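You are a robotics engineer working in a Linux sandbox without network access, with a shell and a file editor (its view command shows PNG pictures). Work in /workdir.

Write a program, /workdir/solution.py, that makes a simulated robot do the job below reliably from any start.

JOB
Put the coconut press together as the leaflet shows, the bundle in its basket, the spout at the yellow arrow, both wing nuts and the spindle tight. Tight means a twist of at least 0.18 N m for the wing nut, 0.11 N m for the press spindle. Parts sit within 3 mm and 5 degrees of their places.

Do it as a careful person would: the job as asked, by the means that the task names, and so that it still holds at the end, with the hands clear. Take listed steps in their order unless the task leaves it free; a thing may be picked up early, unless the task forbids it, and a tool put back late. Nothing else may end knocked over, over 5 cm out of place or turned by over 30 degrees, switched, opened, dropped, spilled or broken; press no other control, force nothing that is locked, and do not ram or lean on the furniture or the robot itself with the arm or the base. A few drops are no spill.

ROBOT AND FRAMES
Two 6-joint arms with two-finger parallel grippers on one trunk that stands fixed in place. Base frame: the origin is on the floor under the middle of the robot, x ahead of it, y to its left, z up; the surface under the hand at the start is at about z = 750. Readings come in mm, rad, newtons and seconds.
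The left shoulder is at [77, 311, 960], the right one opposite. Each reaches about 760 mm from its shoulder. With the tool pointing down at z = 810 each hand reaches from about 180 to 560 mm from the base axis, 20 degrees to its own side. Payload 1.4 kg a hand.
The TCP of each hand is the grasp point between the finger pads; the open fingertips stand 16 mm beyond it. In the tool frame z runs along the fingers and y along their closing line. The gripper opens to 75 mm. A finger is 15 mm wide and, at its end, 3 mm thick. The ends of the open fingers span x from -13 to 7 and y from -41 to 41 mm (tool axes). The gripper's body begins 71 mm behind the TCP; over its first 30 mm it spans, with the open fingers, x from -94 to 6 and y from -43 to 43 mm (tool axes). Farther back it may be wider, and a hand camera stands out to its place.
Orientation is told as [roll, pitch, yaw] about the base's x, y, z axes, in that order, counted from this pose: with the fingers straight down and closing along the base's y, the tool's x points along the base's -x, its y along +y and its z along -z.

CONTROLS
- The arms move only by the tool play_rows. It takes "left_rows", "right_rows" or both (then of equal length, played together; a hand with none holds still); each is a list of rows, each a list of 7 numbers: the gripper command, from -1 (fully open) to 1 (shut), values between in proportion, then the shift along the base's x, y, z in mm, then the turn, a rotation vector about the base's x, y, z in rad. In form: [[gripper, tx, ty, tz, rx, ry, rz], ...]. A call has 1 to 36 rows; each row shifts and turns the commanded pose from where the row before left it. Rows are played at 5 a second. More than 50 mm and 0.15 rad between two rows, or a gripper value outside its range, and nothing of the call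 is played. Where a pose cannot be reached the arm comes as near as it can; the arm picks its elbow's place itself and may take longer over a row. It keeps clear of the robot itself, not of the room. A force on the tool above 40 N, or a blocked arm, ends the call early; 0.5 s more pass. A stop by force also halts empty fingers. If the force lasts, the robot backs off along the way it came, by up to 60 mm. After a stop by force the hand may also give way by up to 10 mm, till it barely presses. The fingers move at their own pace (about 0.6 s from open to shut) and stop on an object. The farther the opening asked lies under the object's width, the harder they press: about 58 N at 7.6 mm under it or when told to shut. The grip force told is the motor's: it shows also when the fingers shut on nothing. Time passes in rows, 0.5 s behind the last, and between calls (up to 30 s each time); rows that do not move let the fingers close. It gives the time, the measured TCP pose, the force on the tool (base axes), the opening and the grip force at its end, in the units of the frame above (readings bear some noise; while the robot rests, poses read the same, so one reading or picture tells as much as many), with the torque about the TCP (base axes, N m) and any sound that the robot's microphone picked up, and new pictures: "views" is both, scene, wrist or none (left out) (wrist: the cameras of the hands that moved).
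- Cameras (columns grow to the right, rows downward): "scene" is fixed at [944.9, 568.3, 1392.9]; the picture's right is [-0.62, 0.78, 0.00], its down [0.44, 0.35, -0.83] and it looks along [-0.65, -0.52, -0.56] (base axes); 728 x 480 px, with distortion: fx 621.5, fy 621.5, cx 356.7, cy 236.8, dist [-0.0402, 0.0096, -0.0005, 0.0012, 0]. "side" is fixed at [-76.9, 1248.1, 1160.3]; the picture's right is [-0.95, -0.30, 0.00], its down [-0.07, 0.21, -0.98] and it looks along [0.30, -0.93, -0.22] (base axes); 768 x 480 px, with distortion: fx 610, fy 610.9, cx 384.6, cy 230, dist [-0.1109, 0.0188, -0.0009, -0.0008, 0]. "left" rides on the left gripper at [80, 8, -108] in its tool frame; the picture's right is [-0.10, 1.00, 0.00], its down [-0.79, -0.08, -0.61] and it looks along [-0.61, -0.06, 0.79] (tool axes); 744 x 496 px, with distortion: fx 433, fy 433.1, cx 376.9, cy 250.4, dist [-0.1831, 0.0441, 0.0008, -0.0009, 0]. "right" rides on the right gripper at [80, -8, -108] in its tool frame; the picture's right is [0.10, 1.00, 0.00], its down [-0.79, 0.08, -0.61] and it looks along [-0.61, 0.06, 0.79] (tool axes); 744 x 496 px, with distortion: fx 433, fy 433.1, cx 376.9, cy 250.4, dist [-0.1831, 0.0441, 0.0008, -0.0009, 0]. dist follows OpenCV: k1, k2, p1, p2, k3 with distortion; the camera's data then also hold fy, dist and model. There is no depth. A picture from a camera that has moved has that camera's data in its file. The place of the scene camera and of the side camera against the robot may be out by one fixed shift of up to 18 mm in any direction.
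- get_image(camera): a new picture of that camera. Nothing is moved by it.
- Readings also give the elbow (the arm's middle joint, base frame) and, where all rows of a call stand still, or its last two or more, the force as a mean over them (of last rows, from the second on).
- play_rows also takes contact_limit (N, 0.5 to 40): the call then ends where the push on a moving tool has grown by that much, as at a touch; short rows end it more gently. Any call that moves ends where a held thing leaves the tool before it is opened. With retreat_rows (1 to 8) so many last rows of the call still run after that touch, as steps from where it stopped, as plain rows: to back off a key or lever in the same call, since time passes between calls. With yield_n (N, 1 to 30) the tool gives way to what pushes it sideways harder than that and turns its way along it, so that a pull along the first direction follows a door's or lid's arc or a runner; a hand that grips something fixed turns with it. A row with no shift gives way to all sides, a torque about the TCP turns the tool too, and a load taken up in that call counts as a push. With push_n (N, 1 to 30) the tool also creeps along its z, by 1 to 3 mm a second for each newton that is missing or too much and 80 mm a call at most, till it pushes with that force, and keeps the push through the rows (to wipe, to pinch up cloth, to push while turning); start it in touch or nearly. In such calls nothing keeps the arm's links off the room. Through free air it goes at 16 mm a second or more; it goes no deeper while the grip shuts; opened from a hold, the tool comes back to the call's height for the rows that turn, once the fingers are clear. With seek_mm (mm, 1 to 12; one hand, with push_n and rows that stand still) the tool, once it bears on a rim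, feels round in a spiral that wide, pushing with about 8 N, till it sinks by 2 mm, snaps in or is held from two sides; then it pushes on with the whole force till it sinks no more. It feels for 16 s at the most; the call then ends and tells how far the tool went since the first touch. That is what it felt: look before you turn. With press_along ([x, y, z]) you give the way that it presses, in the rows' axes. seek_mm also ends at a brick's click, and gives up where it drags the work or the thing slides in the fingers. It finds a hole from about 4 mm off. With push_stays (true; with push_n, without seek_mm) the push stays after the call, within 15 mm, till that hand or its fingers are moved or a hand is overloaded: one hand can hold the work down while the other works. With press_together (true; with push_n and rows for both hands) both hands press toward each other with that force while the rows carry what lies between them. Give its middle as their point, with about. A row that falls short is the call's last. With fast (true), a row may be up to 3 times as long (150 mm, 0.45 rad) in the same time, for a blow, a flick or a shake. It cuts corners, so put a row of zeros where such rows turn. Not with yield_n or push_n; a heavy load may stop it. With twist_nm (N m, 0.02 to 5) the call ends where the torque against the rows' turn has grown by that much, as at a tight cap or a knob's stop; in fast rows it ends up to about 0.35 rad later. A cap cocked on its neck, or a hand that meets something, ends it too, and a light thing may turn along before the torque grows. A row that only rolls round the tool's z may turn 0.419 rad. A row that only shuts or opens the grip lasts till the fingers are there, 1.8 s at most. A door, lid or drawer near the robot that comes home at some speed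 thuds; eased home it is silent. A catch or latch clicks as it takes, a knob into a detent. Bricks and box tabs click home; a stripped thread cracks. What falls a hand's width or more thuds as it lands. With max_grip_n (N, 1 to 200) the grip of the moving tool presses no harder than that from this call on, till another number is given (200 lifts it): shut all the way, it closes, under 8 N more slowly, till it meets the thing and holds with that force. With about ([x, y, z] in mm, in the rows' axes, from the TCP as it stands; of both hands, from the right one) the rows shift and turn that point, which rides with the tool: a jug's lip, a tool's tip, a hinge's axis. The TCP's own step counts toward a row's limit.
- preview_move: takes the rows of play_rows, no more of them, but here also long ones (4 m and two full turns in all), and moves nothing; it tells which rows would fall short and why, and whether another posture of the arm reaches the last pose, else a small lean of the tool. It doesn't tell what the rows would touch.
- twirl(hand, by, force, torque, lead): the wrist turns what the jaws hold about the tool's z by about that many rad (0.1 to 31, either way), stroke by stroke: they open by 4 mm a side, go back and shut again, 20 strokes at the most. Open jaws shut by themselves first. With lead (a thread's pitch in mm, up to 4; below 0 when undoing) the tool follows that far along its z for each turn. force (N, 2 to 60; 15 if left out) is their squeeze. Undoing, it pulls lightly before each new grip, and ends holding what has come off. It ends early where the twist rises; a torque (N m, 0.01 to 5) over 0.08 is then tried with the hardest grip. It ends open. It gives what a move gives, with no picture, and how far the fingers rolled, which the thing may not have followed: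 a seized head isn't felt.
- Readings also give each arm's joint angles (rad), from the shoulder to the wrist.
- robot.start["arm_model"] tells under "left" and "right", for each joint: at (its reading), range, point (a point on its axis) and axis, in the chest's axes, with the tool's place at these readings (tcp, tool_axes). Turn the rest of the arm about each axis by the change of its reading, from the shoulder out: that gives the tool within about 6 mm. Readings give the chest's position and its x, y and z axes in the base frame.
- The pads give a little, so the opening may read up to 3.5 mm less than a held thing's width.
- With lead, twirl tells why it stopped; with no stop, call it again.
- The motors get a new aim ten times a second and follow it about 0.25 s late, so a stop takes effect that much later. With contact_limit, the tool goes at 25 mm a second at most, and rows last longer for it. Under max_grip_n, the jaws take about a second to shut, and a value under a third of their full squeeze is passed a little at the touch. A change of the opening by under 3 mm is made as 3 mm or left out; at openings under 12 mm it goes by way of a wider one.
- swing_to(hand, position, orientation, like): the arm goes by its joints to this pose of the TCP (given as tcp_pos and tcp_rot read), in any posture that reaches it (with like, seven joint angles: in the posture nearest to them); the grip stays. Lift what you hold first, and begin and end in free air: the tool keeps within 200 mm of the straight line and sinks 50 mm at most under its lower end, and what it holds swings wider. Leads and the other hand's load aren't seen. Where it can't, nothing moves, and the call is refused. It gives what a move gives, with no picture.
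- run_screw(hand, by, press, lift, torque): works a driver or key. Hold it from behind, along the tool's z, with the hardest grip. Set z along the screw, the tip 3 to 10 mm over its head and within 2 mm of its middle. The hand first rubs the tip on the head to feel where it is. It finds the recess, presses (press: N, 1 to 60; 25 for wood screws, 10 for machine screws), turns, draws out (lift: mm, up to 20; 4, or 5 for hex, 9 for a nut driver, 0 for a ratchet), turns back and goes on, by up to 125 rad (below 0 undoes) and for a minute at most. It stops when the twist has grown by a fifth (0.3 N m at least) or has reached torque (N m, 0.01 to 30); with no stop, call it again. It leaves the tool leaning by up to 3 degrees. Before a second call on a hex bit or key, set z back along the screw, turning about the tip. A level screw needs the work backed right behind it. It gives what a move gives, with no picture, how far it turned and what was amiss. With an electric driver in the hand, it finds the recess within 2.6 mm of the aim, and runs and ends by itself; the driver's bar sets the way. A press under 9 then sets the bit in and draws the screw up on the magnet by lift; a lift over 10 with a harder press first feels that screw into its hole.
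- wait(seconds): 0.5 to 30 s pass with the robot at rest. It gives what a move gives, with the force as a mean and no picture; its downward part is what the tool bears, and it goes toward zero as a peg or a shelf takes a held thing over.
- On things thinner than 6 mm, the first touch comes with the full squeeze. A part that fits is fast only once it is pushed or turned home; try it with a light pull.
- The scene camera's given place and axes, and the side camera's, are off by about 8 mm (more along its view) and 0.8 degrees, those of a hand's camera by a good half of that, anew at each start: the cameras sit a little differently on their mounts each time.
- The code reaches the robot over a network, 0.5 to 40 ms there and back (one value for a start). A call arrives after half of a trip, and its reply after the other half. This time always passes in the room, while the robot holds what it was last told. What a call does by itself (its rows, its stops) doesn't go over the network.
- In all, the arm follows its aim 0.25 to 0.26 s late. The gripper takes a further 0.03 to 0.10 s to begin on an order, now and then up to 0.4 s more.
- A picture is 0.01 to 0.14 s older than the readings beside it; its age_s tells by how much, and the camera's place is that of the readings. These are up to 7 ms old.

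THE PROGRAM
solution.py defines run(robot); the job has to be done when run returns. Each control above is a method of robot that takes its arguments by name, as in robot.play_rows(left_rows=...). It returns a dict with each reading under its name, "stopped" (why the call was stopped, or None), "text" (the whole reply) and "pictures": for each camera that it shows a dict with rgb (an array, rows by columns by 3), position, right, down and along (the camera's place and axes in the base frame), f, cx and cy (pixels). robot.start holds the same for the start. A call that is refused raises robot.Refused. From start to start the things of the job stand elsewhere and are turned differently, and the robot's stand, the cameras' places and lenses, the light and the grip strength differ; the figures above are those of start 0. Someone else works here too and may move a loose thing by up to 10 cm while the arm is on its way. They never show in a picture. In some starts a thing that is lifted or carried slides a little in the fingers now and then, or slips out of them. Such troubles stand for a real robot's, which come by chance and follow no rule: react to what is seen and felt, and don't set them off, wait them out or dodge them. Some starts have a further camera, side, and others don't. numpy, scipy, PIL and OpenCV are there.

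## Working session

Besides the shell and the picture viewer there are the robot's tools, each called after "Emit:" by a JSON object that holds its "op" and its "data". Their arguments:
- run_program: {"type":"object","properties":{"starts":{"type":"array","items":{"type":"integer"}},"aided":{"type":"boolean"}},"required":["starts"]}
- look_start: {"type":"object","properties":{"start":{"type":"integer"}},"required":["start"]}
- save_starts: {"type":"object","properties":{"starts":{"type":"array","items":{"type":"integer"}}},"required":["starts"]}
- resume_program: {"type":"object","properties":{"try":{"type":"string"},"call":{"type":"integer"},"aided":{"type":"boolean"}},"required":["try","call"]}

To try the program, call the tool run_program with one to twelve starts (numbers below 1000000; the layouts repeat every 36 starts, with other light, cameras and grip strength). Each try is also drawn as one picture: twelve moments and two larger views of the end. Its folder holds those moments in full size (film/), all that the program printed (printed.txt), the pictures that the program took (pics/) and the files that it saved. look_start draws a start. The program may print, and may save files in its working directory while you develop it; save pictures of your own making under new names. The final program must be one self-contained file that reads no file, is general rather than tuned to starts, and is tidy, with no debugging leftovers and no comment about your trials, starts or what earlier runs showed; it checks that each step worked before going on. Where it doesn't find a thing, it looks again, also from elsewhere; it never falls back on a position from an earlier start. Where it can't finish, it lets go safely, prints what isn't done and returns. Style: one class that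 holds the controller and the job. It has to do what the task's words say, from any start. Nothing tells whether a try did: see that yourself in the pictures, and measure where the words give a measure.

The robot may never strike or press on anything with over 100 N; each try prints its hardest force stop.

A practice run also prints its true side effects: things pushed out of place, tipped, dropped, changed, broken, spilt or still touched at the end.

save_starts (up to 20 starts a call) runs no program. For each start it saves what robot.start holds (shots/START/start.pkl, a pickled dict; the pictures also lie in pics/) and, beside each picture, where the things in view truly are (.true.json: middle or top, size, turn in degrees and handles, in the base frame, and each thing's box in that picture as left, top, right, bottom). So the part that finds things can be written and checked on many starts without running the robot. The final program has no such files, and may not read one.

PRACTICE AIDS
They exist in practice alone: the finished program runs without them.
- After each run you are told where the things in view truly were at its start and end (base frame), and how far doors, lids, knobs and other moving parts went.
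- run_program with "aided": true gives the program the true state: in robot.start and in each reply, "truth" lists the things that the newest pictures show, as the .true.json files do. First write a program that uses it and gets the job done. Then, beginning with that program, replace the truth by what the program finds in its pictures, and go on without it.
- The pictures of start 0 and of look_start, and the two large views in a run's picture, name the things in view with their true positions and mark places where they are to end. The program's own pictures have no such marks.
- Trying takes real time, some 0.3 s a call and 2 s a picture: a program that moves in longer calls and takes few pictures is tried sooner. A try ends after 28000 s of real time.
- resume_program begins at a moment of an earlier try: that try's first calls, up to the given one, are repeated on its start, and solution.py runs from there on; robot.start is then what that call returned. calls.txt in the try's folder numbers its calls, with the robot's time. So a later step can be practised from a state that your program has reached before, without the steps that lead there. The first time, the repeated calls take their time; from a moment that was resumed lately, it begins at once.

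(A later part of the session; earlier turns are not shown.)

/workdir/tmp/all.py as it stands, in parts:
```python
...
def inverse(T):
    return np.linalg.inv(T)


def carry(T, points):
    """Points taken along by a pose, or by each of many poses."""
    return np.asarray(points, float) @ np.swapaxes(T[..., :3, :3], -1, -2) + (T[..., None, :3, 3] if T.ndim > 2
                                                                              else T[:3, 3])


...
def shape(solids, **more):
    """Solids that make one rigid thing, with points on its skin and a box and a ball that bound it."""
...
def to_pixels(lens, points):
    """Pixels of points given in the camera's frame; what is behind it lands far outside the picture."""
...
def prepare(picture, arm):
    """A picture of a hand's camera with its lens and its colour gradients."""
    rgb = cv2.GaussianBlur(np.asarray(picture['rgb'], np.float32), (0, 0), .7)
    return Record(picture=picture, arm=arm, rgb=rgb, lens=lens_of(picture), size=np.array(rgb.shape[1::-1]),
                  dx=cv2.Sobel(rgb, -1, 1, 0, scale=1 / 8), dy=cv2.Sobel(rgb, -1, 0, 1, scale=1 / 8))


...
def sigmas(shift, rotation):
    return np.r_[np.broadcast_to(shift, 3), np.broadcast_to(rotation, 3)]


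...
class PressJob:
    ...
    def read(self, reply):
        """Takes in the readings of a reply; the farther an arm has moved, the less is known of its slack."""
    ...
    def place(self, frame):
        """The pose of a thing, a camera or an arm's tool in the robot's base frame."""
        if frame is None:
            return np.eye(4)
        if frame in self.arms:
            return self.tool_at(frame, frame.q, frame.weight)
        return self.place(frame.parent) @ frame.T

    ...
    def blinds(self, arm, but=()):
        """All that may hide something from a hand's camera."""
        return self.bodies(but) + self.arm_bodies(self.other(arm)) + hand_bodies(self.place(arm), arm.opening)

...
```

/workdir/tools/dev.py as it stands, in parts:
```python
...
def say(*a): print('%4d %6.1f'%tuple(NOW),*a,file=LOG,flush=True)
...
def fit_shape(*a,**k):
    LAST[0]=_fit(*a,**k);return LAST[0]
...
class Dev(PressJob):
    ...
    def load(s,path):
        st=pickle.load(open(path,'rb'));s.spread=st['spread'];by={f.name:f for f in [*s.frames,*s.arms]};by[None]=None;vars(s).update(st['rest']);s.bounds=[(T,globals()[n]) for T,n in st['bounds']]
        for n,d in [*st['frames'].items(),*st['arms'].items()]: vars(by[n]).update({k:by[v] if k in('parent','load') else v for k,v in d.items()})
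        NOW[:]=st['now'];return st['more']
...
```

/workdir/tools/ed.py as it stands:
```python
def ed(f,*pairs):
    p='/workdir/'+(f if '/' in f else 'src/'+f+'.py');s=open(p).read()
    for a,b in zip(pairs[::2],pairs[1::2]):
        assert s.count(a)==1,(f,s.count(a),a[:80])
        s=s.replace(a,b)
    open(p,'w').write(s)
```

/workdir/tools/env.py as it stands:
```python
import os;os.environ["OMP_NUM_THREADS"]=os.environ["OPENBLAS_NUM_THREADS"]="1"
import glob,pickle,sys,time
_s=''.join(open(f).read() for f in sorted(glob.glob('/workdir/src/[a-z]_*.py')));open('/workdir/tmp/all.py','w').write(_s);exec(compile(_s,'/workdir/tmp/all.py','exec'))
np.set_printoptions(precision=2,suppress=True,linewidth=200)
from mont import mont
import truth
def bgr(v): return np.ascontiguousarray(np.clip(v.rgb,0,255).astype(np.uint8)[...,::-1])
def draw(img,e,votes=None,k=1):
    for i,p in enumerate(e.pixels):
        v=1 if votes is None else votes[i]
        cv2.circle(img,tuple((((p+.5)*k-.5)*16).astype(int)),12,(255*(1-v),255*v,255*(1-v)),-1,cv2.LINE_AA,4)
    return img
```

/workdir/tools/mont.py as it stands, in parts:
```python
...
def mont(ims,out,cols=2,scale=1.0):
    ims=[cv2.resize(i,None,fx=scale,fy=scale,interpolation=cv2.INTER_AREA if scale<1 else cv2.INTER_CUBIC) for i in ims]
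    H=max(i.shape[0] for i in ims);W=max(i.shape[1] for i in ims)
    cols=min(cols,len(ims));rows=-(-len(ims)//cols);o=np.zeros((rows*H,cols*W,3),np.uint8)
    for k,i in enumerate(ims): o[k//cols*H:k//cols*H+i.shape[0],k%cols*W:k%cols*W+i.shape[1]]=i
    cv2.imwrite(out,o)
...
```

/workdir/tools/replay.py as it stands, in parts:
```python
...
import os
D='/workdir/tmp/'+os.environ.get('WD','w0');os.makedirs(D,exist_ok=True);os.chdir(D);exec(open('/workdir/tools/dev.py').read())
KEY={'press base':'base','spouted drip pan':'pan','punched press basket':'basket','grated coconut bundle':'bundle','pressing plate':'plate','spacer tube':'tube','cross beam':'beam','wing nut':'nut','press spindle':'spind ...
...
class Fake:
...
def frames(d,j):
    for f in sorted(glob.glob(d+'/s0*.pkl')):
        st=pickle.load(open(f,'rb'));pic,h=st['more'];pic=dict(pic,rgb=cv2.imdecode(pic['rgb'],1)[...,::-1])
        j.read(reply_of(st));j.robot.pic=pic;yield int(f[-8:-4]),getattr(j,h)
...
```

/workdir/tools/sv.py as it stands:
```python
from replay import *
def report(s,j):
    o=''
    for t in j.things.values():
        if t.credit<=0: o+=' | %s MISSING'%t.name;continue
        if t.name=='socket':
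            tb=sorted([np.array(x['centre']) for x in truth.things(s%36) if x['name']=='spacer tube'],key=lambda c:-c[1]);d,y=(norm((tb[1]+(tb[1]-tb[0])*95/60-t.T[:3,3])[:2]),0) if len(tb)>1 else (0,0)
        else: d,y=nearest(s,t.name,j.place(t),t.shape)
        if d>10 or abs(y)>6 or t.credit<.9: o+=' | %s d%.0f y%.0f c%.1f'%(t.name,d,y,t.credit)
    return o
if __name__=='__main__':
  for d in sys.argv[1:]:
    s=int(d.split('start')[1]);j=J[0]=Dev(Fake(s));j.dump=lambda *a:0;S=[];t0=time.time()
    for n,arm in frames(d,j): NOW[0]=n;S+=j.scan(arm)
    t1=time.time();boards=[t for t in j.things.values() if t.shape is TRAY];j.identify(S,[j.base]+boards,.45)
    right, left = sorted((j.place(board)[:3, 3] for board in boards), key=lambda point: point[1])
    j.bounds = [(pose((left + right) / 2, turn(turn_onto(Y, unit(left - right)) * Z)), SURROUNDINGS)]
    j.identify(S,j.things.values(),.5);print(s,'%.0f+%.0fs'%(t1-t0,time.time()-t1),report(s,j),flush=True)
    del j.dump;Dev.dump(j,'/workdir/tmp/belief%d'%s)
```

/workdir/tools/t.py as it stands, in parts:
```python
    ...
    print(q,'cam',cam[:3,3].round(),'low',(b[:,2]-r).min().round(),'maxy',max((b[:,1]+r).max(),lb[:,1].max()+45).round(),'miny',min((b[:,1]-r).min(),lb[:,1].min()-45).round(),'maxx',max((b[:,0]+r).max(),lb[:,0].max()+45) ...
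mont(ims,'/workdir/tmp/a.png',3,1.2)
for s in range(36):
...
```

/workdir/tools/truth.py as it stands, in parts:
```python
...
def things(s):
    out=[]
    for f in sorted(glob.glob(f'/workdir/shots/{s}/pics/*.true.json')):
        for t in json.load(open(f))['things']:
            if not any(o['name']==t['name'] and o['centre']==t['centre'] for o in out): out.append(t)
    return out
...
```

```bash
cd /workdir/tools && python3 - <<'E'
from ed import ed
ed('tools/replay.py',"exec(open('/workdir/tools/dev.py').read())","import env;exec(open('/workdir/tools/dev.py').read(),vars(env));from env import *")
ed('tools/sv.py',"S=[];t0","S=[];say('START',s);t0")
E
(WD=w0 python3 sv.py /workdir/runs/023_start{0,3,5,4} > ../tmp/o0 2>&1 &  WD=w1 python3 sv.py /workdir/runs/023_start{1,8,10} > ../tmp/o1 2>&1; wait); cat ../tmp/o0 ../tmp/o1; cat ../tmp/w[01]/log.txt | grep -E "START|False" | cut -c1-125 | head -60;  awk '/START 10/,0' ../tmp/w1/log.txt | grep -E "tube|nut" | cut -c1-125; awk '/START 4/,0' ../tmp/w0/log.txt | grep -E "board|bundle" | cut -c1-125
```

```text
0 30+3s  | second nut d4 y0 c0.0
3 25+3s  | second nut d2 y1 c0.3
5 22+3s  | second nut d2 y-1 c0.2
4 23+3s  | second board d29 y89 c1.0 | bundle MISSING | first nut d2 y-1 c0.7
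1 30+3s  | first nut d2 y-0 c0.3 | second nut d3 y-0 c0.8
8 25+3s  | first tube d7 y0 c0.5 | second tube MISSING | second nut d2 y-1 c0.3 | socket MISSING
10 25+3s  | first tube d48 y0 c1.0 | second nut MISSING | socket d6 y0 c0.9
   0    0.0 START 0
  21    0.0  see r second nut False m0.31 w62 t0.35 [0.5 1.4 0.7 0.5 0.2 -0.1] -> [ 265.1 -247.4  758.2] y31.5 l0.8
  21    0.0  see r second nut False m0.34 w41 t0.47 [0.1 0.8 0.2 0.2 -0.3 -0.2] -> [ 265.1 -247.4  758.2] y31.5 l0.8
  21    0.0  see r second nut False m0.32 w67 t0.36 [0.9 -0.1 -0.0 0.2 -0.4 0.1] -> [ 265.1 -247.4  758.2] y31.5 l0.8
  21    0.0 START 3
  21    0.0  see r second nut False m0.40 w48 t0.42 [-0.2 0.0 -3.9 -1.8 -0.0 -0.4] -> [ 285.1 -274.4  758.2] y71.9 l4.6
  21    0.0  see r second nut False m0.39 w52 t0.49 [-0.6 -0.1 -1.4 -0.0 -0.2 0.1] -> [ 285.1 -274.4  758.2] y71.9 l4.6
  21    0.0 START 5
  19    0.0  see r first nut False m0.22 w51 t0.30 [0.1 -1.4 2.2 -0.2 -0.1 -0.6] -> [ 342.8 -225.8  754.2] y-6.5 l1.7
  19    0.0  see r second nut False m0.42 w49 t0.49 [-1.4 1.9 -1.9 5.5 7.9 0.9] -> [ 310.3 -125.7  763.6] y-105.0 l113.2
  19    0.0  see r second nut False m0.21 w58 t0.21 [0.1 -0.5 -4.8 0.7 3.7 0.7] -> [ 310.8 -124.   767.2] y-104.8 l106.7
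  19    0.0 START 4
  20    0.0  see l second board False m0.20 w135 t0.00 [4.2 -4.2 -4.1 0.1 0.3 -0.5] -> [ 382.5 -329.5  750. ] y-96.8 l0.0
  20    0.0  see r second board False m0.13 w166 t0.00 [1.0 -0.2 -0.5 -0.0 -0.0 -0.3] -> [ 383.  -330.6  750. ] y-96.7 l0.0
  20    0.0  see r first nut False m0.34 w54 t0.39 [-0.6 1.1 0.1 -0.3 -0.3 0.1] -> [ 273.1 -265.2  759.5] y170.0 l1.2
  20    0.0  see r second nut False m0.24 w37 t0.28 [-0.7 0.8 -0.8 0.6 -0.0 -0.2] -> [ 270.3 -336.8  759.8] y-26.7 l1.4
   0    0.0 START 1
  21    0.0  see r first nut False m0.27 w49 t0.28 [-0.1 0.8 -1.7 0.0 0.0 -0.2] -> [ 291.  -267.6  758.8] y87.7 l1.3
  21    0.0  see r first nut False m0.25 w60 t0.28 [0.5 1.1 -1.7 -0.3 -0.6 0.2] -> [ 291.  -267.6  758.8] y87.7 l1.3
  21    0.0  see r second nut False m0.40 w53 t0.38 [1.2 2.8 1.3 -0.2 -0.0 -0.1] -> [ 179.6 -367.7  756.2] y-128.2 l0.4
  21    0.0 START 8
  21    0.0   NEW r second tube False m0.22 w46 t0.00 [-3.6 1.4 -21.4 0.4 6.3 -0.0] -> [ 468.1 -311.6  756. ] y95.3 l0.0
  21    0.0   NEW r second tube False m0.18 w37 t0.00 [-0.1 2.2 -1.0 0.2 -2.9 0.0] -> [ 467.  -312.6  756. ] y27.6 l0.0
  21    0.0   NEW r second tube False m0.19 w54 t0.00 [-2.7 0.2 -19.8 2.4 6.0 0.0] -> [ 462.3 -294.8  756. ] y-54.2 l0.0
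  21    0.0   NEW r second tube False m0.29 w41 t0.00 [0.3 2.8 9.0 -1.6 0.8 -0.2] -> [ 680.8 -172.7  756. ] y94.3 l0.0
  21    0.0   NEW l second tube False m0.25 w56 t0.00 [-0.4 -1.9 1.3 1.2 -0.7 -0.0] -> [321.5 392.  756. ] y-84.7 l0.0
  21    0.0   NEW l second tube False m0.25 w82 t0.00 [10.7 -14.8 0.5 1.9 -3.5 0.0] -> [218.9 240.8 756. ] y130.2 l0.0
  21    0.0  see r second nut False m0.31 w56 t0.33 [-0.2 0.3 -2.0 0.4 0.5 0.7] -> [ 362.1 -211.   751.8] y-64.2 l1.2
  21    0.0  see r second nut False m0.31 w60 t0.36 [1.3 1.1 -0.7 -0.1 -0.1 0.6] -> [ 362.1 -211.   751.8] y-64.2 l1.2
  21    0.0   NEW r second nut False m0.30 w59 t0.34 [0.6 1.3 -1.5 1.5 0.3 0.1] -> [ 362.6 -211.1  756. ] y-62.6 l0.0
  21    0.0   NEW r second nut False m0.32 w54 t0.35 [0.2 -1.3 -4.6 2.8 2.4 0.8] -> [ 361.3 -208.3  756. ] y115.9 l0.0
  21    0.0  see r second nut False m0.29 w53 t0.28 [-0.2 -0.5 -1.4 0.6 -0.2 -0.3] -> [ 362.2 -209.8  751.1] y-63.5 l0.7
  21    0.0  see r second nut False m0.30 w59 t0.33 [1.2 0.3 -0.3 -0.4 -0.0 0.1] -> [ 362.2 -209.8  751.1] y-63.5 l0.7
  21    0.0 START 10
  21    0.0  see r first nut False m0.34 w58 t0.41 [-0.8 -0.9 -0.1 -0.1 0.1 -0.2] -> [ 375.6 -366.   758.9] y74.0 l1.5
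  21    0.0  see r second nut False m0.24 w66 t0.13 [1.2 1.3 -0.1 0.0 -0.2 -0.3] -> [ 351.1 -281.   763.3] y-95.4 l89.4
  21    0.0  see r second nut False m0.31 w58 t0.18 [-0.0 -1.1 -1.0 -0.1 -0.2 -0.4] -> [ 351.1 -281.   763.3] y-95.4 l89.4
  21    0.0  see r second nut False m0.30 w70 t0.15 [-0.2 0.3 -1.2 0.1 0.5 0.1] -> [ 351.1 -281.   763.3] y-95.4 l89.4
  21    0.0   NEW r first tube True m0.65 w69 t0.00 [-1.9 -4.6 12.5 -0.0 -2.2 -3.5] -> [ 725.8 -290.9  771.7] y-93.8 l92.8
  21    0.0  see r first tube True m0.64 w61 t0.00 [-5.5 3.9 4.5 -4.6 -1.0 1.4] -> [ 722.6 -289.3  773.5] y-93.3 l93.6
  21    0.0   NEW r second tube True m0.93 w57 t0.00 [1.7 6.3 -1.6 0.1 0.4 -0.0] -> [ 624.9 -285.7  754.2] y-145.5 l0.2
  21    0.0  see r second tube True m0.93 w51 t0.00 [-2.3 1.5 -4.0 -0.1 0.5 0.9] -> [ 623.3 -285.3  752.1] y-143.5 l0.3
  21    0.0   NEW r first nut True m0.77 w54 t0.61 [0.5 0.7 1.1 2.3 -0.8 2.9] -> [ 377.2 -365.9  756.7] y74.6 l2.9
  21    0.0  see r first nut True m0.75 w24 t0.61 [-1.3 1.2 0.4 -2.1 1.3 -0.6] -> [ 376.2 -365.6  757.5] y74.1 l0.8
  21    0.0  see r first nut True m0.80 w23 t0.53 [-1.2 -2.0 1.8 0.9 0.1 -0.4] -> [ 375.6 -366.   758.9] y74.0 l1.5
  21    0.0  see r first nut False m0.34 w58 t0.41 [-0.8 -0.9 -0.1 -0.1 0.1 -0.2] -> [ 375.6 -366.   758.9] y74.0 l1.5
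  21    0.0  see r first nut True m0.74 w65 t0.58 [-0.0 -0.7 -1.8 -0.2 -0.2 0.5] -> [ 375.5 -366.1  758.7] y74.2 l1.3
  21    0.0   NEW r second nut True m0.82 w58 t0.82 [0.9 -8.0 1.9 2.0 -1.7 -2.2] -> [ 351.5 -281.1  765.4] y-95.4 l91.7
  21    0.0  see r second nut True m0.68 w64 t0.69 [0.5 2.2 -5.0 -1.3 3.0 -0.0] -> [ 351.1 -281.   763.3] y-95.4 l89.4
  21    0.0  see r second nut False m0.24 w66 t0.13 [1.2 1.3 -0.1 0.0 -0.2 -0.3] -> [ 351.1 -281.   763.3] y-95.4 l89.4
  21    0.0  see r second nut False m0.31 w58 t0.18 [-0.0 -1.1 -1.0 -0.1 -0.2 -0.4] -> [ 351.1 -281.   763.3] y-95.4 l89.4
  21    0.0  see r second nut False m0.30 w70 t0.15 [-0.2 0.3 -1.2 0.1 0.5 0.1] -> [ 351.1 -281.   763.3] y-95.4 l89.4
  20    0.0   NEW l first board True m0.70 w347 t0.00 [2.6 -1.1 -1.8 0.1 -0.4 0.1] -> [373.8 266.  750. ] y-1.4 l0.0
  20    0.0  see l first board True m0.76 w139 t0.00 [1.2 -1.5 -0.2 -0.2 0.1 -0.0] -> [374.2 265.3 750. ] y-1.3 l0.0
  20    0.0  see l first board True m0.55 w200 t0.00 [0.0 -0.8 -1.8 0.0 0.0 -0.2] -> [374.2 264.8 750. ] y-1.4 l0.0
  20    0.0  see l first board True m0.66 w262 t0.00 [-1.7 1.8 -0.9 0.8 0.4 0.2] -> [373.8 264.9 750. ] y-1.4 l0.0
  20    0.0  see l first board True m0.70 w309 t0.00 [-0.2 1.1 -0.3 0.1 -0.3 0.2] -> [373.7 265.  750. ] y-1.3 l0.0
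  20    0.0  see r first board True m0.76 w139 t0.00 [1.2 0.9 0.4 -0.5 0.3 -0.1] -> [374.  265.3 750. ] y-1.4 l0.0
  20    0.0   NEW r second board True m0.52 w226 t0.00 [0.3 2.9 0.1 -3.3 -2.0 1.3] -> [ 382.5 -329.5  750. ] y-96.8 l0.0
  20    0.0  see l second board False m0.20 w135 t0.00 [4.2 -4.2 -4.1 0.1 0.3 -0.5] -> [ 382.5 -329.5  750. ] y-96.8 l0.0
  20    0.0  see r second board True m0.55 w281 t0.00 [0.0 -1.6 -6.7 0.1 1.4 -0.1] -> [ 383.  -330.6  750. ] y-96.7 l0.0
  20    0.0  see r second board False m0.13 w166 t0.00 [1.0 -0.2 -0.5 -0.0 -0.0 -0.3] -> [ 383.  -330.6  750. ] y-96.7 l0.0
  20    0.0  see r second board True m0.38 w256 t0.00 [1.1 -0.1 3.8 -0.1 0.0 -0.2] -> [ 383.9 -330.9  750. ] y-96.8 l0.0
  20    0.0  see r second board True m0.46 w210 t0.00 [0.7 2.7 6.1 -0.1 0.3 0.3] -> [ 384.4 -330.7  750. ] y-96.8 l0.0
```

```bash
cd /workdir/tools && cat > crops.py <<'E'
from replay import *
# crops.py name-substring dirs... : crops of a thing in all pictures, with match
ims=[]
for d in sys.argv[2:]:
    s=int(d.split('start')[1]);j=Dev(Fake(s));j.load('/workdir/tmp/belief%d.pkl'%s)
    for n,arm in frames(d,j):
        v=prepare(j.robot.pic,arm);cam=j.place(arm.camera)
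        for t in j.things.values():
            if sys.argv[1] not in t.name: continue
            f=fit_shape(v,cam,j.place(t),t.shape,np.diag(sigmas(4,.05)**2),j.blinds(arm,[t]))
            if f is None: continue
            c=to_pixels(v.lens,carry(inverse(cam)@f.T,t.shape.middle));R=int(t.shape.radius*2.4)
            im=cv2.resize(cv2.getRectSubPix(np.ascontiguousarray(j.robot.pic['rgb'][...,::-1]),(R,R),tuple(c)),(170,170),interpolation=cv2.INTER_CUBIC)
            cv2.putText(im,'%d/%d %.2f'%(s,n,f.match),(2,14),0,.5,(255,0,0),1);ims.append((f.match,im))
ims.sort(key=lambda a:a[0]);print(np.array([a for a,b in ims]));mont([b for a,b in ims][:45],'/workdir/tmp/a.png',9,1)
E
python3 crops.py nut /workdir/runs/023_start{0,1,3,4,5,8,10}
```

```text
[0.24 0.25 0.25 0.26 0.26 0.26 0.28 0.29 0.3  0.3  0.31 0.31 0.32 0.32 0.33 0.35 0.4  0.42 0.42 0.49 0.51 0.55 0.58 0.61 0.61 0.63 0.66 0.67 0.68 0.69 0.69 0.69 0.7  0.7  0.7  0.71 0.71 0.71 0.72 0.73 0.73 0.73 0.73
 0.73 0.75 0.75 0.75 0.75 0.75 0.75 0.76 0.77 0.78 0.78 0.8  0.8  0.8  0.8  0.8  0.8  0.82 0.82 0.87]
```

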